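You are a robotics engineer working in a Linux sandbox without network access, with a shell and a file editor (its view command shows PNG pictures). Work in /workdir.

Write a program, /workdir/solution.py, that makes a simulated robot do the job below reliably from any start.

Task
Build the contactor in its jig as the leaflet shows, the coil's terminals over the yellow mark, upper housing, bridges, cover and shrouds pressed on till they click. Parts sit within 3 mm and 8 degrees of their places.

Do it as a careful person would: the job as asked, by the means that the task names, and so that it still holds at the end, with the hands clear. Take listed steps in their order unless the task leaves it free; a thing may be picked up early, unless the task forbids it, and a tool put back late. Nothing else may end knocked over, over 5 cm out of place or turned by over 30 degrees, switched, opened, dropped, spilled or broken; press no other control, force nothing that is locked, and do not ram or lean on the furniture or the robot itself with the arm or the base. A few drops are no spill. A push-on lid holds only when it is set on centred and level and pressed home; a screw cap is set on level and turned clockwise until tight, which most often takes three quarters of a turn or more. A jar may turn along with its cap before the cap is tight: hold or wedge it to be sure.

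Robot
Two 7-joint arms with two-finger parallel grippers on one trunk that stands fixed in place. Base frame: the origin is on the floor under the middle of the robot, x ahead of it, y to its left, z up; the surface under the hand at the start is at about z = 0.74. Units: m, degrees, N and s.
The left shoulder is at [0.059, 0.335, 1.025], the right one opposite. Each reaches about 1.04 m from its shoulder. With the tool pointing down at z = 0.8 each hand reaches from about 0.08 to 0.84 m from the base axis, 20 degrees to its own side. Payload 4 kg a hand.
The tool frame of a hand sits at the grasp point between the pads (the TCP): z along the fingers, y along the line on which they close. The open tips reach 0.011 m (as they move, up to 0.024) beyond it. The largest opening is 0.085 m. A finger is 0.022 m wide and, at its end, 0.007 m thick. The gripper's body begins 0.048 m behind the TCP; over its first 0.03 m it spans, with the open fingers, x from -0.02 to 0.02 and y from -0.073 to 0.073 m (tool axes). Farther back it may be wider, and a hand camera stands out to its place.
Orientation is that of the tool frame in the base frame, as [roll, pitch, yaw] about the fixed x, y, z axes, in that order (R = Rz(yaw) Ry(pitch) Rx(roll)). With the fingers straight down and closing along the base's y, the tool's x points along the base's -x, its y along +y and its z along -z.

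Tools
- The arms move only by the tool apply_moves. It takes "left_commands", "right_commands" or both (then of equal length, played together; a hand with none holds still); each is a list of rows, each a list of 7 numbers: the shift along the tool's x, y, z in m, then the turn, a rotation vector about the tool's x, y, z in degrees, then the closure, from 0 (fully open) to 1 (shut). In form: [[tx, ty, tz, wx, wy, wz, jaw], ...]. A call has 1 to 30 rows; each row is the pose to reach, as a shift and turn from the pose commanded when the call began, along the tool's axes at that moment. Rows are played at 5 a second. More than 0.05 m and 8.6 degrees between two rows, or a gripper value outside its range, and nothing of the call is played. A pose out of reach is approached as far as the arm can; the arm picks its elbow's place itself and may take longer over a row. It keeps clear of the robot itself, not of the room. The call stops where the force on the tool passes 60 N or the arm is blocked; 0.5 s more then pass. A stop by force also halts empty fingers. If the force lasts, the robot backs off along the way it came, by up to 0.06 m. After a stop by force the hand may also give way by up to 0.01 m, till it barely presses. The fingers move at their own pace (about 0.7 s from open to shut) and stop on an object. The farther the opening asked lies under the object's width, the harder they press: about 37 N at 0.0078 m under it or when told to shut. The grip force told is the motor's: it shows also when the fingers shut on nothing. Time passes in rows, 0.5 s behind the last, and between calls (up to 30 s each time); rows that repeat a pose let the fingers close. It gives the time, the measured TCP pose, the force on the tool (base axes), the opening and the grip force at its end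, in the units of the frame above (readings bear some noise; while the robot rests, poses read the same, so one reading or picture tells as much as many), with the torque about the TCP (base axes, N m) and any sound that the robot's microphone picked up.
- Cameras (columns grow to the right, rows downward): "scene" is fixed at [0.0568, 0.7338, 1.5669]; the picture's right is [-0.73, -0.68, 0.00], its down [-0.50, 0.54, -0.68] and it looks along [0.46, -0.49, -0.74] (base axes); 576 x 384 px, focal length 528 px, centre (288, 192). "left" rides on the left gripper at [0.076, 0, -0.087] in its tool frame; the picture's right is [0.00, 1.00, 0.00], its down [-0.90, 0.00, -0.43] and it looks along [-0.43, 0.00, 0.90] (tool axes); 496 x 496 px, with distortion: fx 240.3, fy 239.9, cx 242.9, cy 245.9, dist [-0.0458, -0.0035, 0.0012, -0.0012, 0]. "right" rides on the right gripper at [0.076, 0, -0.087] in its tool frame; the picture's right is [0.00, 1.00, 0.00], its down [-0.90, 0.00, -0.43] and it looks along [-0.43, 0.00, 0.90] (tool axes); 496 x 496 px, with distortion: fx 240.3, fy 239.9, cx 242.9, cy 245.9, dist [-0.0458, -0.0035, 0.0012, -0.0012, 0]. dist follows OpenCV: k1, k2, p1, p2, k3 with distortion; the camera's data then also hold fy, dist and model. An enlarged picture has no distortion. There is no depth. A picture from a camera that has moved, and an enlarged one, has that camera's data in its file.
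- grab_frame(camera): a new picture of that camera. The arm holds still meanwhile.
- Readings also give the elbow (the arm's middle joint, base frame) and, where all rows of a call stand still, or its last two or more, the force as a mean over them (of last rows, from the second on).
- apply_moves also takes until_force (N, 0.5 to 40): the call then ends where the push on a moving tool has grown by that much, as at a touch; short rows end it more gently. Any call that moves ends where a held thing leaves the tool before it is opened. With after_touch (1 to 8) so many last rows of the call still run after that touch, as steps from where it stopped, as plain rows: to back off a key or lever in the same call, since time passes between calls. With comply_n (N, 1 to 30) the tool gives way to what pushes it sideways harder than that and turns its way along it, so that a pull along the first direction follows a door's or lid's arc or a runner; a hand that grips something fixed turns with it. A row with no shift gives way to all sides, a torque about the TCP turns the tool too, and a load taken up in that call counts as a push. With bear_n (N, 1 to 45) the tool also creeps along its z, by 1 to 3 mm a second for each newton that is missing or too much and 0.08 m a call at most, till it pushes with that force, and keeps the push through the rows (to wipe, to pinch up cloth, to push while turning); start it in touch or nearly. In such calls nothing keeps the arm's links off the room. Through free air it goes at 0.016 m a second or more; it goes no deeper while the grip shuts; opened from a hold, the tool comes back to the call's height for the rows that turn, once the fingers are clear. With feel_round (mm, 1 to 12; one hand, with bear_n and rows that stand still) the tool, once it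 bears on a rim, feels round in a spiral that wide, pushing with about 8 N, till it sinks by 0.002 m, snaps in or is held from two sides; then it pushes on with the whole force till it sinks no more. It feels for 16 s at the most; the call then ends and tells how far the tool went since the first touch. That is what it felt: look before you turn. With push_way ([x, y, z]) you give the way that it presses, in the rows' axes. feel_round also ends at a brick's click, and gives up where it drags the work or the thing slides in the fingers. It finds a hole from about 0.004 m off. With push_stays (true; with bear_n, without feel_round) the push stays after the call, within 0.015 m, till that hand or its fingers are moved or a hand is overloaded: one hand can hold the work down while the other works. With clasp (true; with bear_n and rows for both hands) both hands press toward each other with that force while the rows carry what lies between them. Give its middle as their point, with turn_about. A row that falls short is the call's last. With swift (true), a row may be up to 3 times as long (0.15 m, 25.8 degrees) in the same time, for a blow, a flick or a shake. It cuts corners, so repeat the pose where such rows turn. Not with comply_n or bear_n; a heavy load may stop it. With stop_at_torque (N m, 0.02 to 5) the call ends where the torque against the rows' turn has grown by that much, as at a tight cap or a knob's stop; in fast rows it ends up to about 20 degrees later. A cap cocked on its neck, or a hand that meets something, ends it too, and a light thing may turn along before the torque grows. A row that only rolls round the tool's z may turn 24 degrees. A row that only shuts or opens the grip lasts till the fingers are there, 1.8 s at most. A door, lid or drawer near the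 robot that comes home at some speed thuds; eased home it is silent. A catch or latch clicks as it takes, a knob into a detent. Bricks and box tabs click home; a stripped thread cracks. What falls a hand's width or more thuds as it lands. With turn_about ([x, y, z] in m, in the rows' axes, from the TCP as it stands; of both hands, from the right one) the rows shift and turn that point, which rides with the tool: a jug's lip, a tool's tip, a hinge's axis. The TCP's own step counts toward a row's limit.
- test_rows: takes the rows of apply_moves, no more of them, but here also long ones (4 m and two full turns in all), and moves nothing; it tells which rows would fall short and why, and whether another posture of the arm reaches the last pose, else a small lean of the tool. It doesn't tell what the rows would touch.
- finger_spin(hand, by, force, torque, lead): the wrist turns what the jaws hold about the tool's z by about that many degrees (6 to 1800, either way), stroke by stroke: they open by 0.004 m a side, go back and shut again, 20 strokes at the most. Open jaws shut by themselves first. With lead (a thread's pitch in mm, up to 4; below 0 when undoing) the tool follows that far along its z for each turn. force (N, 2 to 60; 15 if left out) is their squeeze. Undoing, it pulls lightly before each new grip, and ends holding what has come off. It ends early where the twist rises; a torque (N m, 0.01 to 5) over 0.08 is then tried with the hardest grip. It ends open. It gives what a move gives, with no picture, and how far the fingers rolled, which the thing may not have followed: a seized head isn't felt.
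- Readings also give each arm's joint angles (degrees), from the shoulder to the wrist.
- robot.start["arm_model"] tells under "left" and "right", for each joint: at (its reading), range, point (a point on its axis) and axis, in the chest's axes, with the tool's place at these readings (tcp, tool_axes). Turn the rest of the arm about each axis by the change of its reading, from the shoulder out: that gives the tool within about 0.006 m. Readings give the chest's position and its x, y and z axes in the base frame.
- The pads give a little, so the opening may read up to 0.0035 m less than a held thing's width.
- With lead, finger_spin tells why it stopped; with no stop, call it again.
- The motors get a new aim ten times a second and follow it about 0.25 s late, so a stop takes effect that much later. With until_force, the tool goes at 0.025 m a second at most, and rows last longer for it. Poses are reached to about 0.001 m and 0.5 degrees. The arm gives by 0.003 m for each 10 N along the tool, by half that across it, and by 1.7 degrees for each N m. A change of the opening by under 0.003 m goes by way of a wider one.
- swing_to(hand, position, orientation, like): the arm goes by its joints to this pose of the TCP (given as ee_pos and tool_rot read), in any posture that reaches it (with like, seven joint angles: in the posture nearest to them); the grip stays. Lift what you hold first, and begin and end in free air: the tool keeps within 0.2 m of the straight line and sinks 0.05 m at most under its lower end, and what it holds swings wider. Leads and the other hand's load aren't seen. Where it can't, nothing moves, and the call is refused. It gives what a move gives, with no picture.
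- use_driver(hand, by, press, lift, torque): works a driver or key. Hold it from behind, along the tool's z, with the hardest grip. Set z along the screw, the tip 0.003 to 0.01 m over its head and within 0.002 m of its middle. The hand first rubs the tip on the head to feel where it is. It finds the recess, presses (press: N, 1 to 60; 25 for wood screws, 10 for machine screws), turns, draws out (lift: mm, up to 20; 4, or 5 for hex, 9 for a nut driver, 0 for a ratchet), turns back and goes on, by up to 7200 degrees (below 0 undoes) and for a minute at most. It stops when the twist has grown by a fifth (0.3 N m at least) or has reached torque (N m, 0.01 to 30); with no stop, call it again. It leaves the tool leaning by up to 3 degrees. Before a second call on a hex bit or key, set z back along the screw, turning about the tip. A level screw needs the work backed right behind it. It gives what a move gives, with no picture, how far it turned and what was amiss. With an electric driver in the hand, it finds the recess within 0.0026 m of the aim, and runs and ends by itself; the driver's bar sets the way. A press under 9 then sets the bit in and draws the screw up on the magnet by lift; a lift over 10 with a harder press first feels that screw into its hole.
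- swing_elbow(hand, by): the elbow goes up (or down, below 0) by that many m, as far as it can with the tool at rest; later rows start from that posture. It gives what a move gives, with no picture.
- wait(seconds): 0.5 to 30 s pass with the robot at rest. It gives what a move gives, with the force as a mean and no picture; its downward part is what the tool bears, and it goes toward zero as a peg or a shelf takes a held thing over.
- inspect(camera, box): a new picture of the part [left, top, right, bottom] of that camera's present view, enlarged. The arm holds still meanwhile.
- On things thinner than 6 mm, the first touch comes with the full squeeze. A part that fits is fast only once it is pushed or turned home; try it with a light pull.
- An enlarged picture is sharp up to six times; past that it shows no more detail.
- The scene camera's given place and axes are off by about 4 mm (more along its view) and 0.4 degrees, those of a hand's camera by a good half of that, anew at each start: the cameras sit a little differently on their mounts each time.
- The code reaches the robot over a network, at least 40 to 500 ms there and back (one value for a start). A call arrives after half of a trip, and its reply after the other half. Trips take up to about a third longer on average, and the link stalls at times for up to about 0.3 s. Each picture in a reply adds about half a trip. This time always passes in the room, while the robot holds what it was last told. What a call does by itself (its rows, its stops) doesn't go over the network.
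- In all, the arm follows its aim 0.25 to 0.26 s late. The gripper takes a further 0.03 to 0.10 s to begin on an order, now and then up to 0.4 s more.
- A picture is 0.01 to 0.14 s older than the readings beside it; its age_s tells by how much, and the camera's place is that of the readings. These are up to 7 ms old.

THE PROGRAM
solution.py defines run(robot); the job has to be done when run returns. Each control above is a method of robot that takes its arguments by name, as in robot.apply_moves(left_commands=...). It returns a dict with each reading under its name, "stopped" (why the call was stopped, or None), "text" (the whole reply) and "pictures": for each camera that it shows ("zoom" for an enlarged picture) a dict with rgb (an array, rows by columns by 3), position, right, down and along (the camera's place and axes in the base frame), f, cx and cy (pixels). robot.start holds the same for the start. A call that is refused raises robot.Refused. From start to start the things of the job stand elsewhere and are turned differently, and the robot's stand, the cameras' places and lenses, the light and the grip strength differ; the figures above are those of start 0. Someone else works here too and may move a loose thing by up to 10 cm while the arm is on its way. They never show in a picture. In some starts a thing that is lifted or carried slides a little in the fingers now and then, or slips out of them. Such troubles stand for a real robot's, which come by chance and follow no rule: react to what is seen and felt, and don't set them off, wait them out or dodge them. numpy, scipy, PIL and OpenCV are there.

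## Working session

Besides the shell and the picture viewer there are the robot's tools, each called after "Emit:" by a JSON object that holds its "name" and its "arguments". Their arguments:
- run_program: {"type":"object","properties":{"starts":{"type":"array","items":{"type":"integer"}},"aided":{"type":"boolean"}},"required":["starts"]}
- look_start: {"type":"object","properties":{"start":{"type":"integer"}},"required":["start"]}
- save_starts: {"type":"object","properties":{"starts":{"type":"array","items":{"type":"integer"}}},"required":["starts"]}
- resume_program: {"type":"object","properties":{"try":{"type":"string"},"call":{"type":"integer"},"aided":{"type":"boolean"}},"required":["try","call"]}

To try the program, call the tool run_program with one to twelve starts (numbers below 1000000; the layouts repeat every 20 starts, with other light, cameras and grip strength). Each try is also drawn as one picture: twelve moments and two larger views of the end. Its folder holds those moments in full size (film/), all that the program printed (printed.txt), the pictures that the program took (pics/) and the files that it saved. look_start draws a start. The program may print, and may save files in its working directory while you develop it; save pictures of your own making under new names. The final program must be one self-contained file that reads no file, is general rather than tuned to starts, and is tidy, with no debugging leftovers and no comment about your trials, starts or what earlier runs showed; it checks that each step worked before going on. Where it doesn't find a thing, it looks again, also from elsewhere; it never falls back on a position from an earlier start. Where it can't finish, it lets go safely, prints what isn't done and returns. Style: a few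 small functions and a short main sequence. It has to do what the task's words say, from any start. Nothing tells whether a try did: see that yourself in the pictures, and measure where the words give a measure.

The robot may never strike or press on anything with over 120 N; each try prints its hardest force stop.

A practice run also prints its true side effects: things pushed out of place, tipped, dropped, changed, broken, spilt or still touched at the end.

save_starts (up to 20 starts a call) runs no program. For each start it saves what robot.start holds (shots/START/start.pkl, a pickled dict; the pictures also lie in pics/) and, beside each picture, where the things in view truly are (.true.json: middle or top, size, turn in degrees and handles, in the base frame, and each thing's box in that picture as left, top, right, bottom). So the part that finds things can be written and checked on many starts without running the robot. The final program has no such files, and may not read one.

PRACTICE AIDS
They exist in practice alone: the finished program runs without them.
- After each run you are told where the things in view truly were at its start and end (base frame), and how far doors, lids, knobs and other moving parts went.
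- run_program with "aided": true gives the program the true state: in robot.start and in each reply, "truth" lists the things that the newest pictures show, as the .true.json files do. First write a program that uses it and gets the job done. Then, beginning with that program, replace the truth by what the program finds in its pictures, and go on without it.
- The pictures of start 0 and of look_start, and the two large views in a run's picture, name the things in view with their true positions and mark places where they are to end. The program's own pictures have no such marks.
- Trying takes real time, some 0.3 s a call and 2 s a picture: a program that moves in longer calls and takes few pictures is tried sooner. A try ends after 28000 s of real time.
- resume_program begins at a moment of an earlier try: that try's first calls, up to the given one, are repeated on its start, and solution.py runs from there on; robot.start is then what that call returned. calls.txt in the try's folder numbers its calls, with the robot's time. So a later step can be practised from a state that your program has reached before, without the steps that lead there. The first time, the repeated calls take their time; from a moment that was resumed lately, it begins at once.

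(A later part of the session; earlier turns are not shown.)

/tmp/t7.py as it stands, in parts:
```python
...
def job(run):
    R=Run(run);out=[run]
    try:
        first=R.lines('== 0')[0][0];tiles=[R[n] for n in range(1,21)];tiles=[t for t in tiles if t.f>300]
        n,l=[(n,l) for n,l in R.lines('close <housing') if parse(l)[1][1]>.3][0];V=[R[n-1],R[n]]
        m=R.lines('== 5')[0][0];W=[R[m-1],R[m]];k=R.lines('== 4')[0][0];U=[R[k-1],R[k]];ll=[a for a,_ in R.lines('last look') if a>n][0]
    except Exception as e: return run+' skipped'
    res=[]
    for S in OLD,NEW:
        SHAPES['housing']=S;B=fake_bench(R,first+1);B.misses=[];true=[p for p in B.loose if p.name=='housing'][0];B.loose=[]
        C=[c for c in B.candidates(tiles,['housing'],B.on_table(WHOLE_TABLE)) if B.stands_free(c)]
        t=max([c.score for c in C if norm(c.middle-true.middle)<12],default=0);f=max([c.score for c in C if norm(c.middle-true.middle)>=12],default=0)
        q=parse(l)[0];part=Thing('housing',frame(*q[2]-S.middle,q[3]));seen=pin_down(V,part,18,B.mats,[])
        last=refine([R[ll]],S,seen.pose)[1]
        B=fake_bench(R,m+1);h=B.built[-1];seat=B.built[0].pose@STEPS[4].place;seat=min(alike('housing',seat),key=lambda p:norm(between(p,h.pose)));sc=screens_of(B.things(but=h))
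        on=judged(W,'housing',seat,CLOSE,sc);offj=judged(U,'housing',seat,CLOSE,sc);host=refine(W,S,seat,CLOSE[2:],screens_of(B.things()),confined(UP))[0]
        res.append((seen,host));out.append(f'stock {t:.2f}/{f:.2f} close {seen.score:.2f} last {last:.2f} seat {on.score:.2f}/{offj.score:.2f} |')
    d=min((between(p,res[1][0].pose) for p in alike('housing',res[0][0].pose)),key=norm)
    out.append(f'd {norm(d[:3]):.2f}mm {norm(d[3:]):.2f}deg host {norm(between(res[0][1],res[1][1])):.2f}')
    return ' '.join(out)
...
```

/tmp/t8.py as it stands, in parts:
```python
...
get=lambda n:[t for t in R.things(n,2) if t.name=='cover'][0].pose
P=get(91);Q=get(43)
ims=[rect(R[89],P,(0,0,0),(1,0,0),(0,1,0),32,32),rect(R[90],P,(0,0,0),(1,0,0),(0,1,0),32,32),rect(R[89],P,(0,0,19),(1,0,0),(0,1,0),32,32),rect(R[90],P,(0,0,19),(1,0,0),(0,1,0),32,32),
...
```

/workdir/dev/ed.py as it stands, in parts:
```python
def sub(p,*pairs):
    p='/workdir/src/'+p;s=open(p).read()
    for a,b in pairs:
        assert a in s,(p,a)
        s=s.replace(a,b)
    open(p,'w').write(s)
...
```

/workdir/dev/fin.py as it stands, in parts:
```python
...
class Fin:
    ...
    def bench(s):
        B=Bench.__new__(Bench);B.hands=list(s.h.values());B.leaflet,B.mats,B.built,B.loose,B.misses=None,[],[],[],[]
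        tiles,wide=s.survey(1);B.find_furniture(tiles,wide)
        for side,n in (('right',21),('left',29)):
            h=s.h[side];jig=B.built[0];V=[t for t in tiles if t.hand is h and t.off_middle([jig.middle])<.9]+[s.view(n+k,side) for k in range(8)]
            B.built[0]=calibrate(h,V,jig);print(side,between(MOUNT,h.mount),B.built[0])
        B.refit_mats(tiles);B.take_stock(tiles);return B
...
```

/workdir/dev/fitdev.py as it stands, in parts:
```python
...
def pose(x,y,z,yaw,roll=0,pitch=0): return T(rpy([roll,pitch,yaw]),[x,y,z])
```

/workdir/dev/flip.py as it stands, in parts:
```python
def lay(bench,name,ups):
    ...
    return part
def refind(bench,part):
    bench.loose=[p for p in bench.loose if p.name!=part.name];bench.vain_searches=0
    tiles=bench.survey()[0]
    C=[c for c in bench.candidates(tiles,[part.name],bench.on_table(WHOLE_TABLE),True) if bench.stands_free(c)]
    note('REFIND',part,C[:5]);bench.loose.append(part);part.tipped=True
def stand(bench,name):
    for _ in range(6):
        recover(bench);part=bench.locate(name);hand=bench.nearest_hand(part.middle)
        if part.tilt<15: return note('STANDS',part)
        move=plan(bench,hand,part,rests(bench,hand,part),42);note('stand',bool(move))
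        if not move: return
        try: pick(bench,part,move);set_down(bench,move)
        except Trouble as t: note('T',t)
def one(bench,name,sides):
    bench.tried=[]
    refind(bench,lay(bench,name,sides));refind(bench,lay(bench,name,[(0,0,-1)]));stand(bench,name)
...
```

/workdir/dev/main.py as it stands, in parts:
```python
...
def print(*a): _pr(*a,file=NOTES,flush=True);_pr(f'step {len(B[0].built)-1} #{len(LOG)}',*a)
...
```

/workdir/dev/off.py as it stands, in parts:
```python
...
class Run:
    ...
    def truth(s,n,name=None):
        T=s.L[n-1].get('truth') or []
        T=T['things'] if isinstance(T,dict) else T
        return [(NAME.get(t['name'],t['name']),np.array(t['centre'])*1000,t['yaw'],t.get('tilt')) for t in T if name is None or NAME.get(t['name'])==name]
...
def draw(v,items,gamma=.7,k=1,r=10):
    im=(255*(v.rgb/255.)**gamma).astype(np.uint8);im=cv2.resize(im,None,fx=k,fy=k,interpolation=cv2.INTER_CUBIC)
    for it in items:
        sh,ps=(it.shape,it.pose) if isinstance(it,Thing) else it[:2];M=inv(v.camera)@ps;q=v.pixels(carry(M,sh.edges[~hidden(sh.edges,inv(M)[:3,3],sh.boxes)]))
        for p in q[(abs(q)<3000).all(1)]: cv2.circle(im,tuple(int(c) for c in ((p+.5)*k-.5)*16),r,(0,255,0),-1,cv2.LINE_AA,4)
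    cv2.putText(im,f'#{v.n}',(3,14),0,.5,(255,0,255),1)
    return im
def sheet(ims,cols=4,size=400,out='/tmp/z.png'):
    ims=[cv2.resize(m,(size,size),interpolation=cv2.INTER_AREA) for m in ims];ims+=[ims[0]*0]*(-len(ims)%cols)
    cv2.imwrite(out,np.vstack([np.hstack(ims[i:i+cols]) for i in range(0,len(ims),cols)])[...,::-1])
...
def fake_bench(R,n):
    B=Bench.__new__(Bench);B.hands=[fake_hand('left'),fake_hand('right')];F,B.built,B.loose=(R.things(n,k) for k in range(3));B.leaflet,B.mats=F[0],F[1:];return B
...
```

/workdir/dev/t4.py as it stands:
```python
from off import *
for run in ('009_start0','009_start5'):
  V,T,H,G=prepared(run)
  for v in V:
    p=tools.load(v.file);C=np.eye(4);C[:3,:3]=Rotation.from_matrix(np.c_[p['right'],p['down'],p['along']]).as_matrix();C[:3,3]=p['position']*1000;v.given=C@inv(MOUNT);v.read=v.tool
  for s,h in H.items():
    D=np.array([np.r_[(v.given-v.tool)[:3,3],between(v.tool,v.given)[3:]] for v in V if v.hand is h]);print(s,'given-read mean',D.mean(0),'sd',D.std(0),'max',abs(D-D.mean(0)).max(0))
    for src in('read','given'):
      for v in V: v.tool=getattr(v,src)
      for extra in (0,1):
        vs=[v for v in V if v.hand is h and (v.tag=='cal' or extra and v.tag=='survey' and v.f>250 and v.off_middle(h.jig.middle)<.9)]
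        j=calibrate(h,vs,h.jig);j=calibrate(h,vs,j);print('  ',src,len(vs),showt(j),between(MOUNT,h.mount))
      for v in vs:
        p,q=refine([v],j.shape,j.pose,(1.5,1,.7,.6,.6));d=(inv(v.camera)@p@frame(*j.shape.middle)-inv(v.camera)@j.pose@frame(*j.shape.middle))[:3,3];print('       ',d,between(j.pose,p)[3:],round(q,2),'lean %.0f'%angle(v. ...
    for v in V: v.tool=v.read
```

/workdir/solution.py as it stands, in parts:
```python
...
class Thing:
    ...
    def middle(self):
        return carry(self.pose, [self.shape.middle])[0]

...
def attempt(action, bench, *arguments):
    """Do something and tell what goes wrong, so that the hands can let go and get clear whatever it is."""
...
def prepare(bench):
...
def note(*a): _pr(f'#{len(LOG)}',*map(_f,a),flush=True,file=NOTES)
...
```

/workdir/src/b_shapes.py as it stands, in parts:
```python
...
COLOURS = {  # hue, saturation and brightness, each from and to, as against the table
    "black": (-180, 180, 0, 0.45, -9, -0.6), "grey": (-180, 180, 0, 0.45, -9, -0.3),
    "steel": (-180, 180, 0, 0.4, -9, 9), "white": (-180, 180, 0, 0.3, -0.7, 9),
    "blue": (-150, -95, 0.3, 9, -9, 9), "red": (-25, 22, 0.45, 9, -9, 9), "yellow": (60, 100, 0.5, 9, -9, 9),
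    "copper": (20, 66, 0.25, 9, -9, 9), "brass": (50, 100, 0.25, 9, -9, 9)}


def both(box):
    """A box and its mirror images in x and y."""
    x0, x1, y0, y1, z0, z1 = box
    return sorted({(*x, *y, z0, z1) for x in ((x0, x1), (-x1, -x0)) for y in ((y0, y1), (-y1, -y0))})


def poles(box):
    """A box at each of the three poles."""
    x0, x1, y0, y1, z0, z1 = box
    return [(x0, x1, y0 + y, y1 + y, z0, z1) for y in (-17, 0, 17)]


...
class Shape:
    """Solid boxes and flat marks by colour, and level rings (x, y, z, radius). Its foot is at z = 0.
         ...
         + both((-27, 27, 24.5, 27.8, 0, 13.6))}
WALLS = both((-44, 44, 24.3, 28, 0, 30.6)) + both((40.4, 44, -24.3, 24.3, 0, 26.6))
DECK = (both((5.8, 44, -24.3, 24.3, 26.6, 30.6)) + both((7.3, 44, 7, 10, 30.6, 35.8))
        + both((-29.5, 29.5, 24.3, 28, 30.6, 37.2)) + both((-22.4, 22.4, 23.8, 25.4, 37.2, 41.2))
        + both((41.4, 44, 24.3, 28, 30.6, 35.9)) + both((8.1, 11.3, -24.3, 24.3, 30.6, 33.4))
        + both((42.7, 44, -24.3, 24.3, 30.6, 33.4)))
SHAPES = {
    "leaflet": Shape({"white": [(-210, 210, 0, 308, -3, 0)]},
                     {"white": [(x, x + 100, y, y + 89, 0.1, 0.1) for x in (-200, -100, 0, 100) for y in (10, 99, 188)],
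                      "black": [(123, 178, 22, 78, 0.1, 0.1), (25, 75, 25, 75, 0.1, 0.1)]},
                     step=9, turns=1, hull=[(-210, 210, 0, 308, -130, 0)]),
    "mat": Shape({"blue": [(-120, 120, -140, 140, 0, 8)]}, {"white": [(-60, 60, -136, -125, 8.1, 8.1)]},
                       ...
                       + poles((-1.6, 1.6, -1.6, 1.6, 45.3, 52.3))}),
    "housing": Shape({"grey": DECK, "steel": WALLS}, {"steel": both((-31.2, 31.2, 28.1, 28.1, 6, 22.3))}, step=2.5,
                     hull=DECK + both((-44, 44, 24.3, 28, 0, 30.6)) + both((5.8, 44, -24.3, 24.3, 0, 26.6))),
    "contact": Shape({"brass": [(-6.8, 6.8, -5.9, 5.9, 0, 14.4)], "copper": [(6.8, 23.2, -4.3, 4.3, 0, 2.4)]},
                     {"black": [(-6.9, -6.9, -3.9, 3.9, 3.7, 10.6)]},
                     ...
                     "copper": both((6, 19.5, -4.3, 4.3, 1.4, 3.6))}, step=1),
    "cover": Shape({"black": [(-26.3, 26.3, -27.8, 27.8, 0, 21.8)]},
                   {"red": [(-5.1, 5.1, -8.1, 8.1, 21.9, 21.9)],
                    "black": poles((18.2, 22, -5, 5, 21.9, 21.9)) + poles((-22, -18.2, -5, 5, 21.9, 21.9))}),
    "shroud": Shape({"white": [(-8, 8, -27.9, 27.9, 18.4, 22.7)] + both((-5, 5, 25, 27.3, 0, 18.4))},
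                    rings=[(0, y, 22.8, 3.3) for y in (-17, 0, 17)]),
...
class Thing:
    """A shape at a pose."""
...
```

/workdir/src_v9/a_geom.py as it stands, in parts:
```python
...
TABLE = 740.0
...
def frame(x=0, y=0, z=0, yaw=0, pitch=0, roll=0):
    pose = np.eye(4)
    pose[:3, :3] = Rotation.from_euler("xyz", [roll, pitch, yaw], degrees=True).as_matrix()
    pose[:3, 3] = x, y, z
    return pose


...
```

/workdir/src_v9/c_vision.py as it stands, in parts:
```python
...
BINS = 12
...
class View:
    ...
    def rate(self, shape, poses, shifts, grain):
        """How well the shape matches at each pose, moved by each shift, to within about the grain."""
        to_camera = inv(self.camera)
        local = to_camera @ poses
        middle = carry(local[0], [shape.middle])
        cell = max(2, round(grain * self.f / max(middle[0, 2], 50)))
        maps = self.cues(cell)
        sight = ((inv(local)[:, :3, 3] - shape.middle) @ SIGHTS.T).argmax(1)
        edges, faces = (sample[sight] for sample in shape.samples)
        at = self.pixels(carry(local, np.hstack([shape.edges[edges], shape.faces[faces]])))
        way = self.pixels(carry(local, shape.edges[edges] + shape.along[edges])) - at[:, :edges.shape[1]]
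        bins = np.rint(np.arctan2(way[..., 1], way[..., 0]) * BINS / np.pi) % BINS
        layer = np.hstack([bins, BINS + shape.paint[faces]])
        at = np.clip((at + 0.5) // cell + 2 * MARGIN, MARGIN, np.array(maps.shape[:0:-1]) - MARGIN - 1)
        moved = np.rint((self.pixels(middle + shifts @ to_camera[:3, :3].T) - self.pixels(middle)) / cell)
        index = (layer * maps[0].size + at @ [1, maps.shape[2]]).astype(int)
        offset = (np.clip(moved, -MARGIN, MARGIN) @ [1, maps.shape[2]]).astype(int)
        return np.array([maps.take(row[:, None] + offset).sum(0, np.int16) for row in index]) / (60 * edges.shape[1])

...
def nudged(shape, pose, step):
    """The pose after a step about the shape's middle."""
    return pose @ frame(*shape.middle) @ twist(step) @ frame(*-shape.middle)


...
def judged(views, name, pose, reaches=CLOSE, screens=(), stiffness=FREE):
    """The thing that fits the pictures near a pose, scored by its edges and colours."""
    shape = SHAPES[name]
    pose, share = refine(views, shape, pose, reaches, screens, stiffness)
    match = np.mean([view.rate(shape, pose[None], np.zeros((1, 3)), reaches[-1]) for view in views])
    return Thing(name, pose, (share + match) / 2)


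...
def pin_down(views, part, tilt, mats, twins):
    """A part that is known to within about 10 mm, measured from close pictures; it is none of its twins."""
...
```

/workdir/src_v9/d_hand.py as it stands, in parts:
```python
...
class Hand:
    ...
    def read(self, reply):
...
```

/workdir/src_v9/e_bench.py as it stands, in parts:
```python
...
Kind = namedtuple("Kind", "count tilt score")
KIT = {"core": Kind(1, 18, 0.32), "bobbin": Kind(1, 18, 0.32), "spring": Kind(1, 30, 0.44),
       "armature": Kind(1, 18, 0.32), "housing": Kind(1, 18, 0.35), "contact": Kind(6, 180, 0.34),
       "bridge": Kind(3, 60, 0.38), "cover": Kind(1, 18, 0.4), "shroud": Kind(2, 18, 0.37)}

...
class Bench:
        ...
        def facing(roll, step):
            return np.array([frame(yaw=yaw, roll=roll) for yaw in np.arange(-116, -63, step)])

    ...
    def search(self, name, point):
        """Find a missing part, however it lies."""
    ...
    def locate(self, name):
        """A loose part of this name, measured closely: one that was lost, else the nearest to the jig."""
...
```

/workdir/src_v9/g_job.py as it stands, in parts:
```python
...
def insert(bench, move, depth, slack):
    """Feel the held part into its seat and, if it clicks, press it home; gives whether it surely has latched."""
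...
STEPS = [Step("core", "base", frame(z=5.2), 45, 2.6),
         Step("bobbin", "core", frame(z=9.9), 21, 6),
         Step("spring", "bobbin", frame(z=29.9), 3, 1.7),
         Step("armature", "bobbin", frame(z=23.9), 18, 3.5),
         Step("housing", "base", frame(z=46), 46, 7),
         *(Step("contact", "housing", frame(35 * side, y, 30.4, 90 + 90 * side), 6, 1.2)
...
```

View /tmp/z.png

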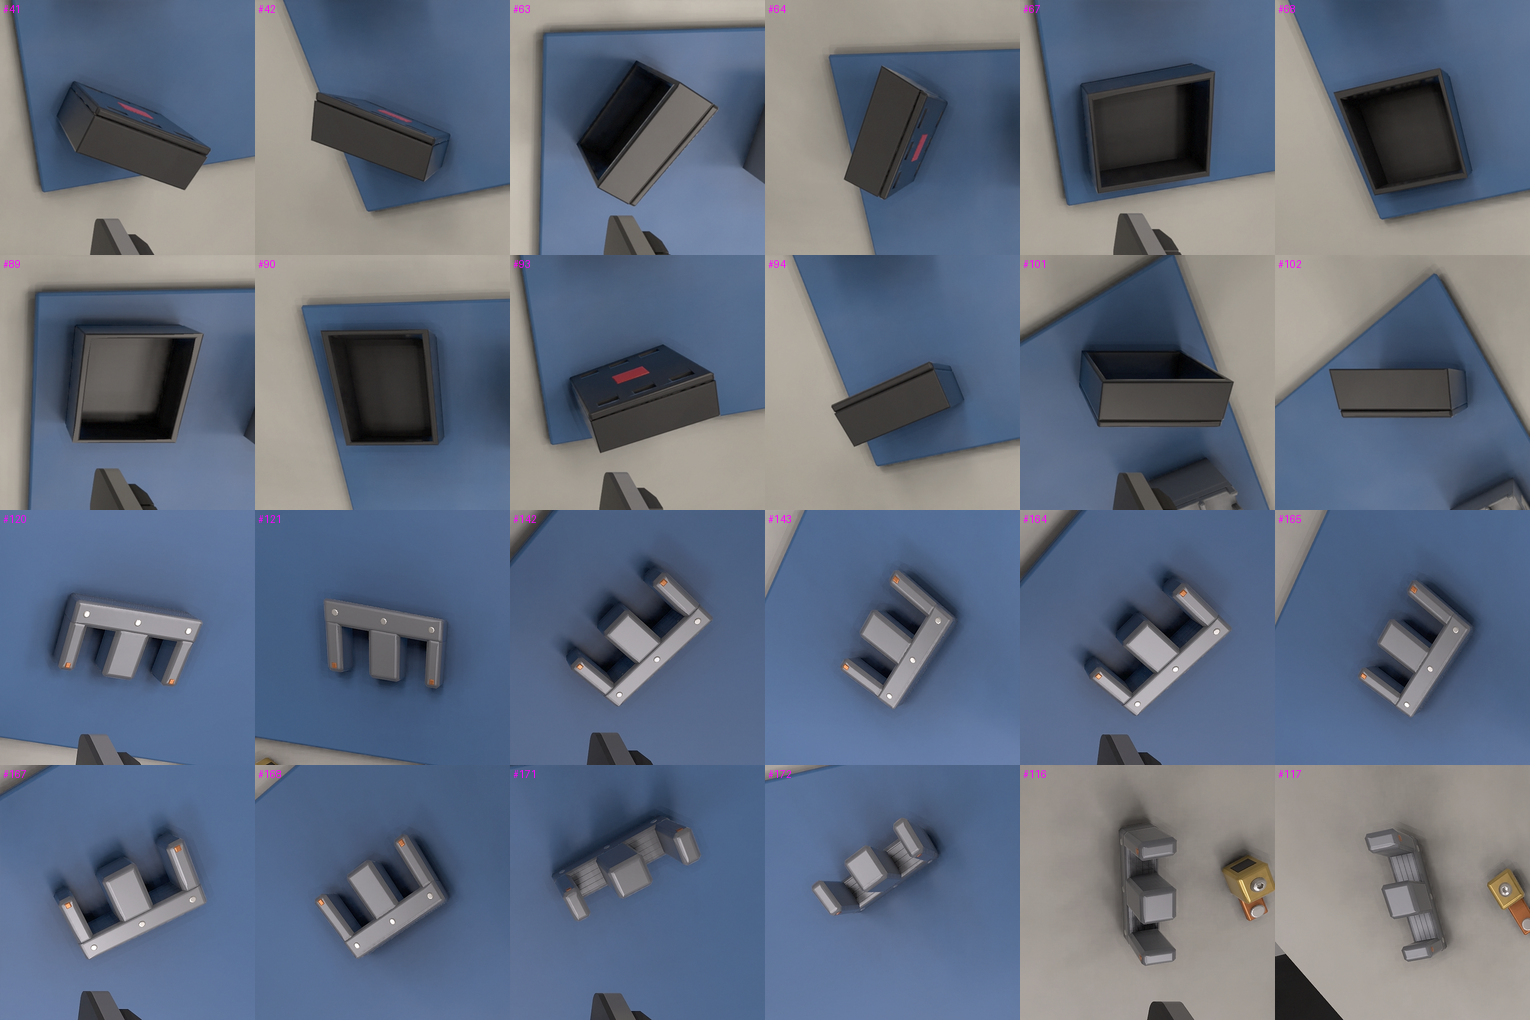

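```bash
cd /workdir; sed -i 's/Q=get(43)/Q=get(41)/' /tmp/t8.py; python /tmp/t8.py
```

```text
[{'name': 'arc cover', 'centre': [0.551, 0.315, 0.759], 'size': [0.053, 0.056, 0.022], 'yaw': 90.0, 'tilt': 180, 'foot_top_z': [0.748, 0.77]}]
```

View /tmp/z.png

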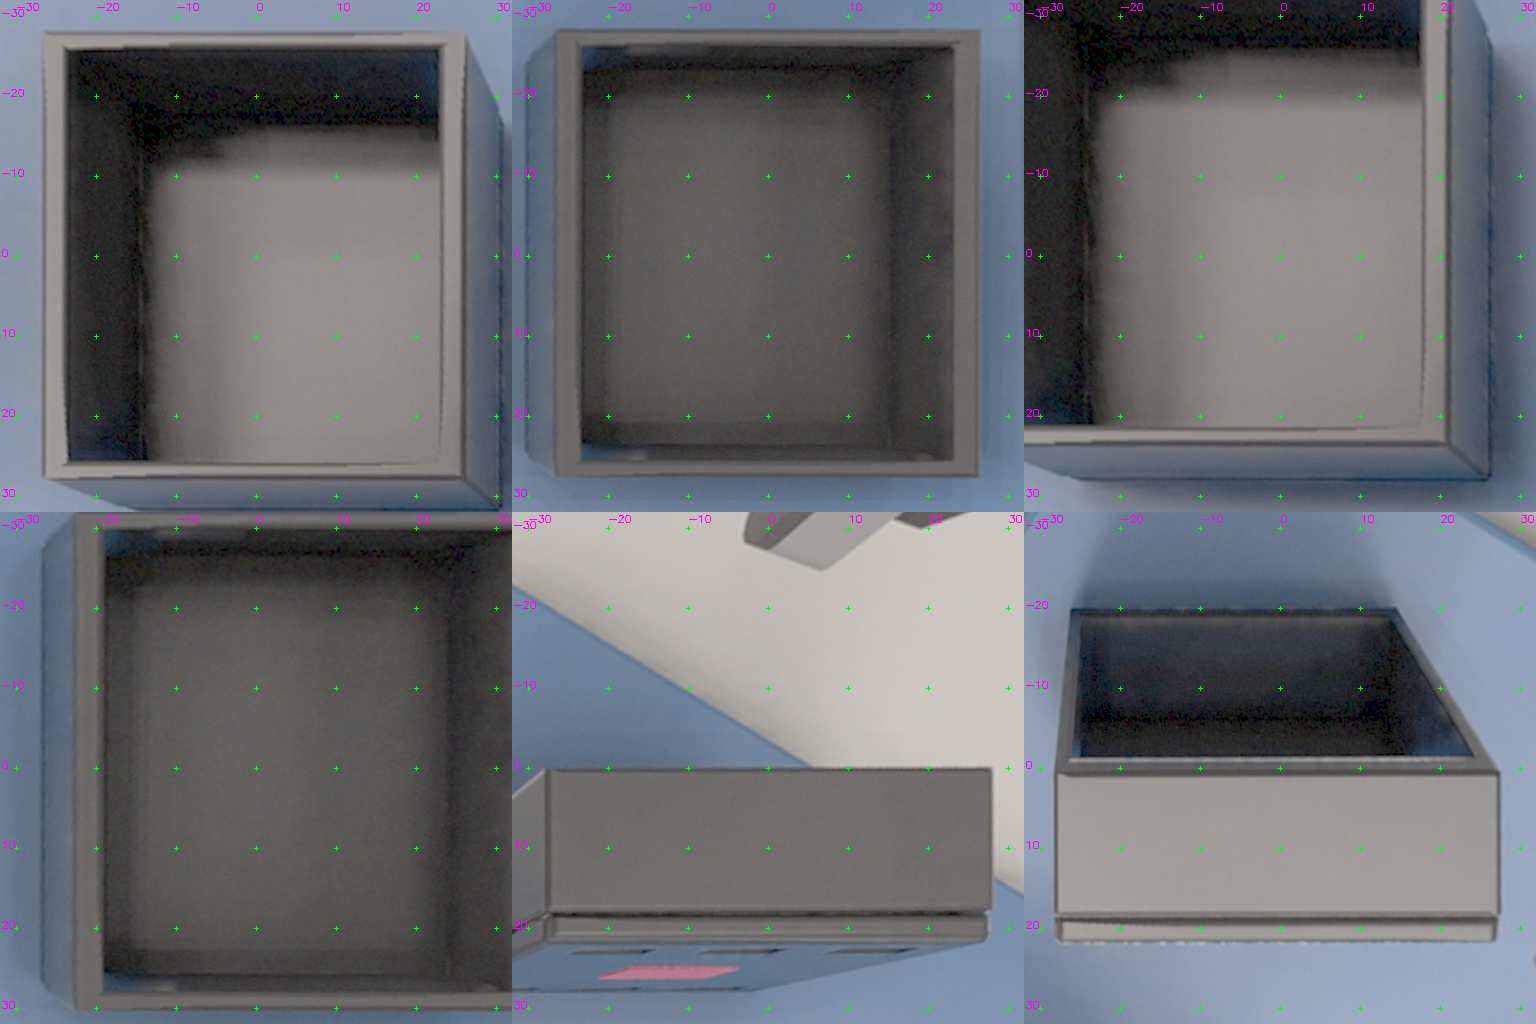

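```bash
cd /workdir; python - <<'E'
import sys; sys.path.insert(0,'dev')
from ed import sub
sub('b_shapes.py', ('''    "cover": Shape({"black": [(-26.3, 26.3, -27.8, 27.8, 0, 21.8)]},
                   {"red": [(-5.1, 5.1, -8.1, 8.1, 21.9, 21.9)],
                    "black": poles((18.2, 22, -5, 5, 21.9, 21.9)) + poles((-22, -18.2, -5, 5, 21.9, 21.9))}),
''','''    "cover": Shape({"black": [(-26.3, 26.3, -27.8, 27.8, 18.3, 21.8)] + both((23.3, 26.3, -27.8, 27.8, 0, 18.3))
                    + both((-23.3, 23.3, 25.9, 27.8, 0, 18.3))},
                   {"red": [(-5.1, 5.1, -8.1, 8.1, 21.9, 21.9)],
                    "black": poles((18.2, 22, -5, 5, 21.9, 21.9)) + poles((-22, -18.2, -5, 5, 21.9, 21.9))
                    + [(-26.4, 26.4, -27.9, 27.9, 18.3, 18.3)]}, hull=[(-26.3, 26.3, -27.8, 27.8, 0, 21.8)]),
'''),
('''    "housing": Shape({"grey": DECK, "steel": WALLS}, {"steel": both((-31.2, 31.2, 28.1, 28.1, 6, 22.3))}, step=2.5,
                     hull=DECK + both((-44, 44, 24.3, 28, 0, 30.6)) + both((5.8, 44, -24.3, 24.3, 0, 26.6))),
''','''    "housing": Shape({"grey": UPPER + both((40.4, 44, -24.3, 24.3, 0, 26.6))},
                     {"steel": both((-31.2, 31.2, 28.1, 28.1, 6, 22.3))}, step=2.5,
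                     hull=UPPER + both((5.8, 44, -24.3, 24.3, 0, 26.6))),
'''),
('''WALLS = both((-44, 44, 24.3, 28, 0, 30.6)) + both((40.4, 44, -24.3, 24.3, 0, 26.6))
DECK = (both((5.8, 44, -24.3, 24.3, 26.6, 30.6)) + both((7.3, 44, 7, 10, 30.6, 35.8))
        + both((-29.5, 29.5, 24.3, 28, 30.6, 37.2)) + both((-22.4, 22.4, 23.8, 25.4, 37.2, 41.2))
        + both((41.4, 44, 24.3, 28, 30.6, 35.9)) + both((8.1, 11.3, -24.3, 24.3, 30.6, 33.4))
        + both((42.7, 44, -24.3, 24.3, 30.6, 33.4)))
''','''UPPER = (both((5.8, 44, -24.3, 24.3, 26.6, 30.6)) + both((-44, 44, 24.3, 28, 0, 30.6))
         + both((7.3, 44, 7, 10, 30.6, 35.8)) + both((-29.5, 29.5, 24.3, 28, 30.6, 37.2))
         + both((-22.4, 22.4, 23.8, 25.4, 37.2, 41.2)) + both((41.4, 44, 24.3, 28, 30.6, 35.9))
         + both((8.1, 11.3, -24.3, 24.3, 30.6, 33.4)) + both((42.7, 44, -24.3, 24.3, 30.6, 33.4)))
'''),
('''    "copper": (20, 66, 0.25, 9, -9, 9), "brass": (50, 100, 0.25, 9, -9, 9)}
''','''    "copper": (20, 66, 0.25, 9, -9, 9), "brass": (50, 100, 0.25, 9, -9, 9)}
STEEL = list(COLOURS).index("steel")  # the colours before it look like it on the shining top of a tipped part
'''))
sub('c_vision.py',('''        layer = np.hstack([bins, BINS + shape.paint[faces]])
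''','''        shining = (abs(np.take_along_axis(poses[:, 2], shape.facing[faces], 1)) > 0.7) & (poses[:, 2, 2:3] < 0.2)
        layer = np.hstack([bins, BINS + np.maximum(shape.paint[faces], STEEL * shining)])
'''))
E
cat > /tmp/t9.py <<'E'
import sys;sys.path.insert(0,'/workdir/dev')
from off import *
from multiprocessing import Pool
cv2.setNumThreads(1)
R=Run('036_start1');B=fake_bench(R,40)
def job(a):
    n,name=a;V=[R[n-1],R[n]];T=R.truth(n,name)[0];S=SHAPES[name]
    part=Thing(name,frame(*T[1]+[3,-2,0]-S.middle),0,True);part.pose[2,3]=TABLE+8;seen=pin_down(V,part,18,B.mats,[])
    flip=judged(V,name,nudged(S,seen.pose,[0,0,0,180,0,0] if abs(seen.pose[2,0])>.7 else [0,0,0,0,180,0]))
    return f'{n} {seen} flip {flip.score:.2f} true {T[1]} tilt {T[3]}',[draw(v,[seen],gamma=.55,r=14) for v in V]
J=[(n,'cover') for n in (38,42,64,68,90,94,98,102,106,113)]+[(n,'core') for n in (117,121,143,165,168,172)]
with Pool(2) as Q: O=Q.map(job,J,1)
print('\n'.join(o[0] for o in O));sheet(sum((o[1] for k,o in enumerate(O) if k in (1,2,3,5,7,8,11,12,13,14)),[]),5,300)
E
time python /tmp/t9.py
```

```text
38 <cover 0.59 (749.6 255.2 750.9) yaw 151.8 tilt 0.0> flip 0.37 true [750. 255. 751.] tilt 0
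42 <cover 0.58 (550.3 316.3 774.3) yaw 46.0 tilt 90.0> flip 0.43 true [551. 316. 774.] tilt 90
64 <cover 0.63 (550.7 315.7 774.3) yaw -110.2 tilt 90.0> flip 0.40 true [551. 316. 774.] tilt 90
68 <cover 0.57 (551.0 315.0 758.9) yaw -89.7 tilt 180.0> flip 0.31 true [551. 315. 759.] tilt 180
90 <cover 0.57 (551.1 314.2 758.9) yaw -89.7 tilt 180.0> flip 0.31 true [551. 315. 759.] tilt 180
94 <cover 0.59 (548.4 322.1 774.3) yaw -129.6 tilt 90.0> flip 0.43 true [549. 322. 774.] tilt 90
98 <cover 0.57 (549.3 315.2 758.9) yaw -79.8 tilt 180.0> flip 0.32 true [550. 315. 759.] tilt 180
102 <cover 0.69 (551.4 315.1 774.3) yaw -6.6 tilt 90.0> flip 0.45 true [551. 316. 774.] tilt 90
106 <cover 0.57 (550.5 314.7 758.9) yaw 99.9 tilt 0.0> flip 0.39 true [551. 315. 759.] tilt 0
113 <cover 0.58 (571.9 357.4 758.9) yaw -121.1 tilt 180.0> flip 0.35 true [572. 358. 759.] tilt 180
117 <core 0.45 (332.1 -6.9 754.8) yaw -110.5 tilt 0.0> flip 0.36 true [332.  -7. 755.] tilt 0
121 <core 0.49 (469.7 -225.7 754.7) yaw -179.5 tilt 90.0> flip 0.25 true [ 470. -225.  755.] tilt 90
143 <core 0.44 (470.1 -225.3 754.7) yaw -179.6 tilt 90.0> flip 0.33 true [ 470. -225.  755.] tilt 90
165 <core 0.42 (470.2 -224.6 754.7) yaw -179.6 tilt 90.0> flip 0.29 true [ 470. -225.  755.] tilt 90
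168 <core 0.46 (470.1 -224.4 754.7) yaw -179.6 tilt 90.0> flip 0.32 true [ 470. -225.  755.] tilt 90
172 <core 0.44 (463.6 -210.6 762.7) yaw 19.3 tilt 0.0> flip 0.32 true [ 464. -210.  763.] tilt 0
real	0m14.520s
user	0m28.089s
sys	0m0.482s
```

View /tmp/z.png

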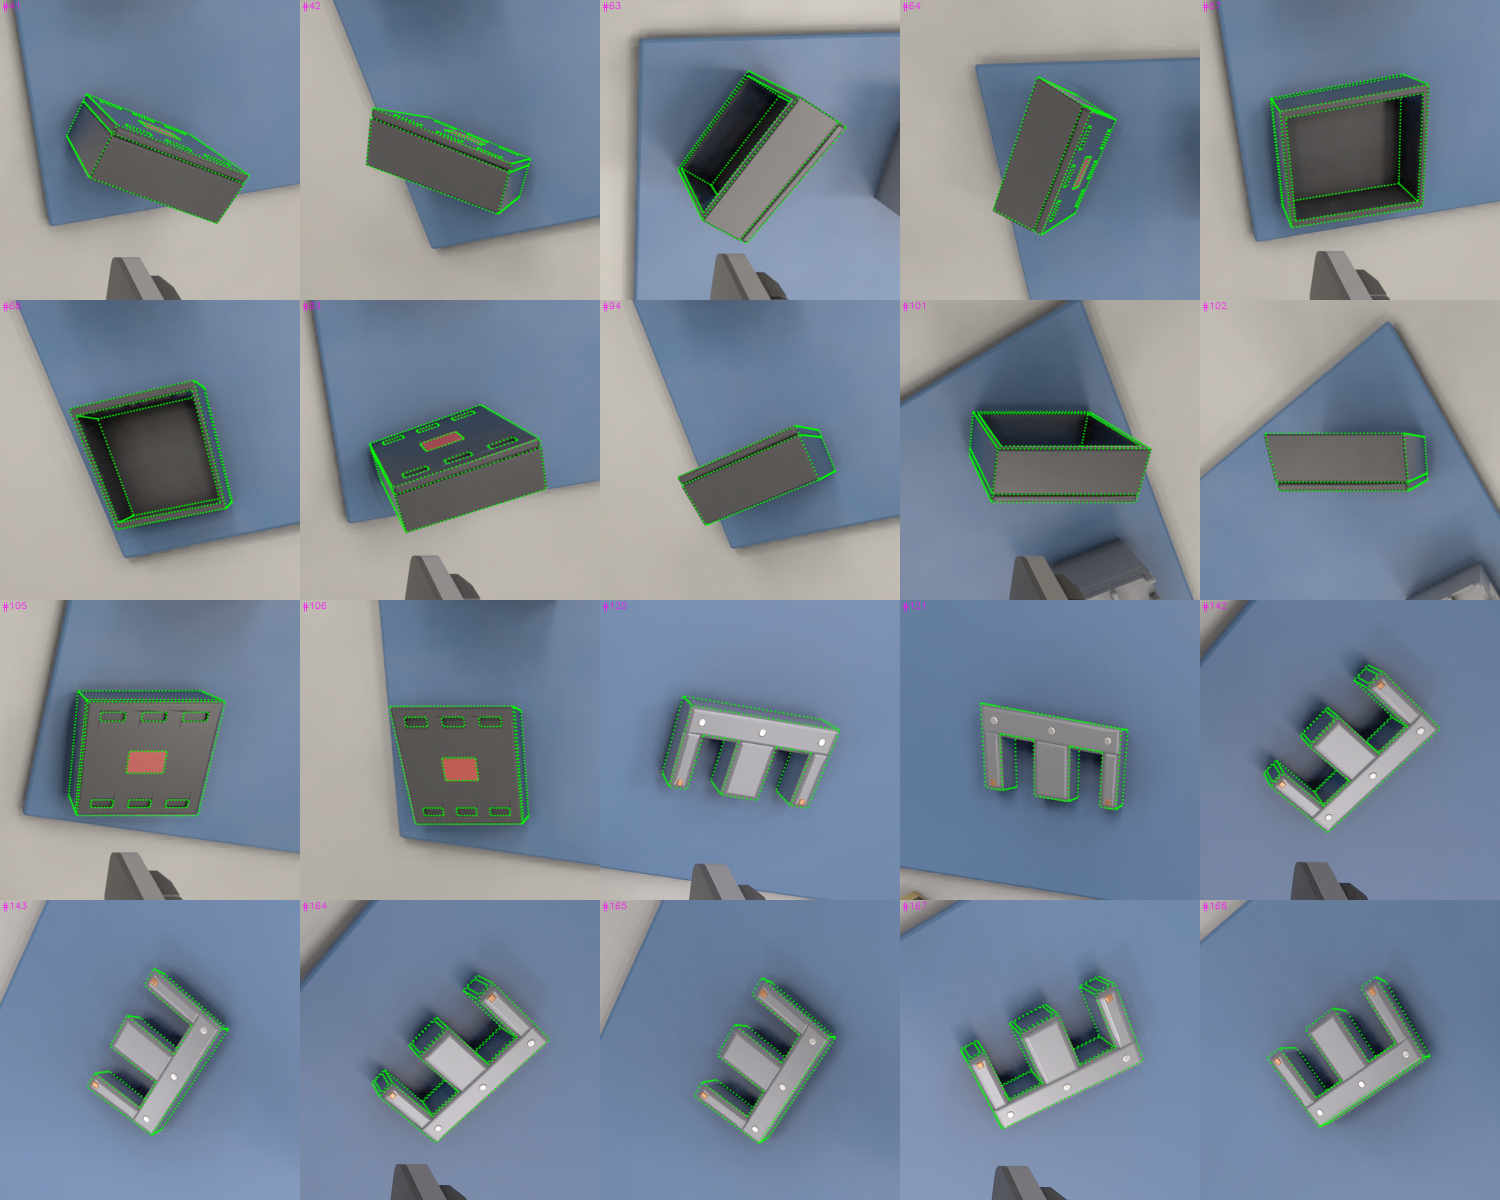

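```bash
cd /workdir; python - <<'E'
s=open('/tmp/t7.py').read()
a=s.index('OLD=');b=s.index('def job')
s=s[:a]+'''OLD=Shape({"black": [(-26.3, 26.3, -27.8, 27.8, 0, 21.8)]},
                   {"red": [(-5.1, 5.1, -8.1, 8.1, 21.9, 21.9)],
                    "black": poles((18.2, 22, -5, 5, 21.9, 21.9)) + poles((-22, -18.2, -5, 5, 21.9, 21.9))})
'''+s[b:]
s=s.replace('housing','cover').replace("'== 5'","'== 15'").replace("'== 4'","'== 14'").replace("seat=B.built[0].pose@STEPS[4].place","seat=h.pose")
open('/tmp/t7c.py','w').write(s)
E
time python /tmp/t7c.py runs/033* runs/032_start1[024] runs/032_start[59]; time python /tmp/t4.py 75 117 153 191 -213 -95 -97 -99 -103 -109 -111 -141 -143 -173 -175 -183 -189 -211
```

```text
033_start201 stock 0.60/0.00 close 0.62 last 0.81 seat 0.65/0.01 | stock 0.59/0.00 close 0.62 last 0.84 seat 0.64/0.01 | d 0.03mm 0.02deg host 0.20
033_start204 stock 0.62/0.00 close 0.59 last 0.77 seat 0.61/0.01 | stock 0.63/0.00 close 0.60 last 0.81 seat 0.61/0.02 | d 0.08mm 0.01deg host 1.02
033_start206 skipped
033_start207 stock 0.70/0.50 close 0.67 last 0.81 seat 0.64/-0.01 | stock 0.69/0.49 close 0.68 last 0.80 seat 0.63/0.04 | d 0.01mm 0.02deg host 0.12
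033_start216 stock 0.70/0.00 close 0.68 last 0.85 seat 0.66/-0.03 | stock 0.69/0.41 close 0.68 last 0.85 seat 0.67/0.01 | d 0.05mm 0.19deg host 0.22
033_start217 stock 0.57/0.00 close 0.64 last 0.80 seat 0.61/0.05 | stock 0.58/0.00 close 0.62 last 0.80 seat 0.60/0.07 | d 0.02mm 0.03deg host 0.45
033_start218 stock 0.64/0.00 close 0.63 last 0.69 seat 0.59/0.03 | stock 0.64/0.00 close 0.62 last 0.74 seat 0.60/0.01 | d 0.04mm 0.34deg host 0.46
032_start10 stock 0.66/0.00 close 0.63 last 0.76 seat 0.63/0.03 | stock 0.64/0.00 close 0.63 last 0.73 seat 0.62/0.05 | d 0.30mm 0.15deg host 0.59
032_start12 stock 0.60/0.00 close 0.67 last 0.79 seat 0.68/0.02 | stock 0.61/0.00 close 0.65 last 0.82 seat 0.68/0.09 | d 0.05mm 0.03deg host 0.20
032_start14 stock 0.65/0.00 close 0.62 last 0.81 seat 0.69/-0.04 | stock 0.65/0.00 close 0.63 last 0.83 seat 0.67/-0.03 | d 0.05mm 0.18deg host 0.16
032_start5 stock 0.58/0.00 close 0.58 last 0.79 seat 0.56/-0.02 | stock 0.57/0.00 close 0.58 last 0.80 seat 0.56/-0.00 | d 0.06mm 0.07deg host 0.09
032_start9 stock 0.66/0.00 close 0.61 last 0.76 seat 0.57/-0.01 | stock 0.66/0.00 close 0.61 last 0.76 seat 0.55/-0.02 | d 0.11mm 0.03deg host 0.09
75 30s TRUE:0.50 (637,83):0.49x (640,-13):0.47x (641,-8):0.44x (680,14):0.42x TRUE:0.41 (648,-40):0.41x (736,-101):0.41 (634,-3):0.41x (680,20):0.40x
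117 30s TRUE:0.55 (637,83):0.49x (640,-14):0.47x TRUE:0.45 (641,-9):0.43x (736,-101):0.42 (679,6):0.42x (642,-40):0.41x (571,14):0.40 (680,19):0.40x TRUE:0.40
153 24s TRUE:0.57 (640,-2):0.56x TRUE:0.53 (639,0):0.48x (639,-5):0.48x (638,-6):0.47x (752,438):0.45x (585,25):0.45x (582,-6):0.43x (679,4):0.43x (641,-6):0.43x (578,9):0.41
191 21s TRUE:0.58 (612,80):0.58x (763,433):0.55 (760,430):0.51x TRUE:0.50 (634,90):0.49x (671,82):0.46x (636,-33):0.43x (665,91):0.42x (766,361):0.41 (627,86):0.40x
close 213 [582.03 280.15 801.84] <housing 0.54 (576.8 276.4 792.0) yaw -34.3 tilt 90.0> possible True
close 95 [262.5  255.09 799.8 ] <housing 0.14 (252.3 259.2 784.0) yaw 129.8 tilt 90.0> possible True
close 97 [652.04  -4.3  798.86] <housing 0.28 (646.2 -4.9 784.0) yaw -89.5 tilt 90.0> possible True
close 99 [639.32   0.99 813.33] <housing 0.26 (643.1 11.6 760.6) yaw 90.2 tilt 180.0> possible False
close 103 [654.31  50.8  820.32] <housing 0.26 (650.6 45.5 784.0) yaw 94.6 tilt 90.0> possible True
close 109 [645.14  47.3  798.18] <housing 0.22 (643.7 38.6 760.6) yaw -89.8 tilt 180.0> possible False
close 111 [646.13  12.59 802.35] <housing 0.29 (637.6 0.7 784.0) yaw 79.3 tilt 90.0> possible True
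close 141 [648.6   -7.93 809.45] <housing 0.27 (645.9 -7.3 784.0) yaw -57.9 tilt 90.0> possible True
close 143 [649.79  -1.75 798.3 ] <housing 0.23 (642.4 -0.9 760.6) yaw 89.4 tilt 180.0> possible False
close 173 [396.73   6.13 801.7 ] <housing 0.11 (391.0 -2.9 768.0) yaw 92.3 tilt 90.0> possible True
close 175 [654.56  22.34 794.84] <housing 0.23 (644.5 21.8 760.6) yaw -91.2 tilt 0.0> possible False
close 183 [756.85 433.87 799.68] <housing 0.19 (765.3 437.1 802.5) yaw 2.5 tilt 111.1> possible True
close 189 [651.11   6.39 796.48] <housing 0.33 (640.6 14.4 797.1) yaw 102.5 tilt 99.4> possible True
close 211 [768.73 433.47 802.39] <housing 0.27 (763.9 429.4 812.2) yaw 151.9 tilt 106.0> possible True
real	0m42.357s
user	1m17.112s
sys	0m0.762s

real	1m17.725s
user	2m30.152s
sys	0m1.259s
```

```bash
cd /workdir; time python dev/t_search.py core,cover,housing,armature 033_start201 033_start204 033_start207 033_start216 033_start217 033_start218
```

```text
armature 033_start201 TRUE:0.51/7  19s
armature 033_start204 TRUE:0.54/1  22s
armature 033_start207 TRUE:0.61/2  18s
armature 033_start216 TRUE:0.64/2  20s
armature 033_start217 TRUE:0.56/1  21s
armature 033_start218 TRUE:0.61/2  19s
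core     033_start201 TRUE:0.64/1  TRUE:0.52/97  label:0.66/14  label:0.62/19  (677,-97):0.45/93  9s
core     033_start204 TRUE:0.59/2  (336,96):0.45/93  (326,637):0.41/18  (344,616):0.40/6  label:0.55/0  10s
core     033_start207 TRUE:0.60/1  label:0.60/15  label:0.59/14  edge:0.42/85  label:0.49/14  10s
core     033_start216 TRUE:0.65/1  label:0.60/1  label:0.57/2  label:0.48/2  label:0.45/1  10s
core     033_start217 TRUE:0.63/1  label:0.48/9  label:0.43/4  9s
core     033_start218 TRUE:0.62/1  label:0.60/3  label:0.55/1  label:0.42/4  9s
cover    033_start201 TRUE:0.59/2  15s
cover    033_start204 TRUE:0.63/1  (657,40):0.57/82  (248,-119):0.54/83  (340,-62):0.47/87  (340,62):0.45/87  14s
cover    033_start207 TRUE:0.69/5  TRUE:0.52/158  (821,285):0.51/85  edge:0.49/87  (835,305):0.44/95  13s
cover    033_start216 TRUE:0.69/11  (340,59):0.47/87  (392,320):0.41/89  14s
cover    033_start217 TRUE:0.58/1  (386,436):0.42/87  13s
cover    033_start218 TRUE:0.64/9  (340,61):0.46/87  14s
housing  033_start201 TRUE:0.60/1  (566,0):0.41/85  (566,-40):0.40/85  33s
housing  033_start204 TRUE:0.55/1  (337,62):0.41/83  (337,-62):0.41/81  32s
housing  033_start207 TRUE:0.57/1  28s
housing  033_start216 TRUE:0.66/1  (337,58):0.41/83  29s
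housing  033_start217 TRUE:0.55/3  30s
housing  033_start218 TRUE:0.52/3  TRUE:0.41/83  30s
real	3m42.673s
user	7m16.875s
sys	0m2.319s
```

```bash
cd /workdir; python - <<'E'
import sys; sys.path.insert(0,'dev')
from ed import sub
sub('e_bench.py',('"housing": Kind(1, 18, 0.35)','"housing": Kind(1, 18, 0.41)'),('"cover": Kind(1, 18, 0.4)','"cover": Kind(1, 18, 0.44)'))
s=open('dev/flip.py').read()
a=s.index('def refind');b=s.index('def stand')
s=s[:a]+'''def refind(bench,part):
    bench.loose.remove(part);bench.vain_searches=0
    note('FORGET',part);found=bench.search(part.name,part.middle+[30,-25,0]);note('REFOUND',found);found.failures=-1
'''+s[b:]
s=s[:s.index('def one')]+'''def one(bench,name,*stages):
    bench.tried=[]
    first=bench.locate(name);bench.others=[p for p in bench.loose if p.name==name and p is not first]
    for p in bench.others: p.failures=9
    for ups in stages: refind(bench,lay(bench,name,ups))
    stand(bench,name)
X,Y,D=[(1,0,0),(-1,0,0)],[(0,1,0),(0,-1,0)],[(0,0,-1)]
def build(bench):
    prepare(bench);y=[p for p in bench.loose if p.name=='core'][0].middle[1]
    if y<-30: jobs=[('spring',X),('cover',Y,D)]
    elif y>50: jobs=[('housing',Y,D),('core',X)]
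    else: jobs=[('bridge',Y,D),('shroud',X)]
    for job in jobs: note('=== ',job[0]);attempt(one,bench,*job)
'''
open('dev/flip.py','w').write(s)
E
grep -n "Kind(" src/e_bench.py; ./mk.sh; cat dev/flip.py >> solution.py; python -c "import solution" && echo ok
```

```text
5:KIT = {"core": Kind(1, 18, 0.32), "bobbin": Kind(1, 18, 0.32), "spring": Kind(1, 30, 0.44),
6:       "armature": Kind(1, 18, 0.32), "housing": Kind(1, 18, 0.41), "contact": Kind(6, 180, 0.34),
7:       "bridge": Kind(3, 60, 0.38), "cover": Kind(1, 18, 0.44), "shroud": Kind(2, 18, 0.37)}
ok
```

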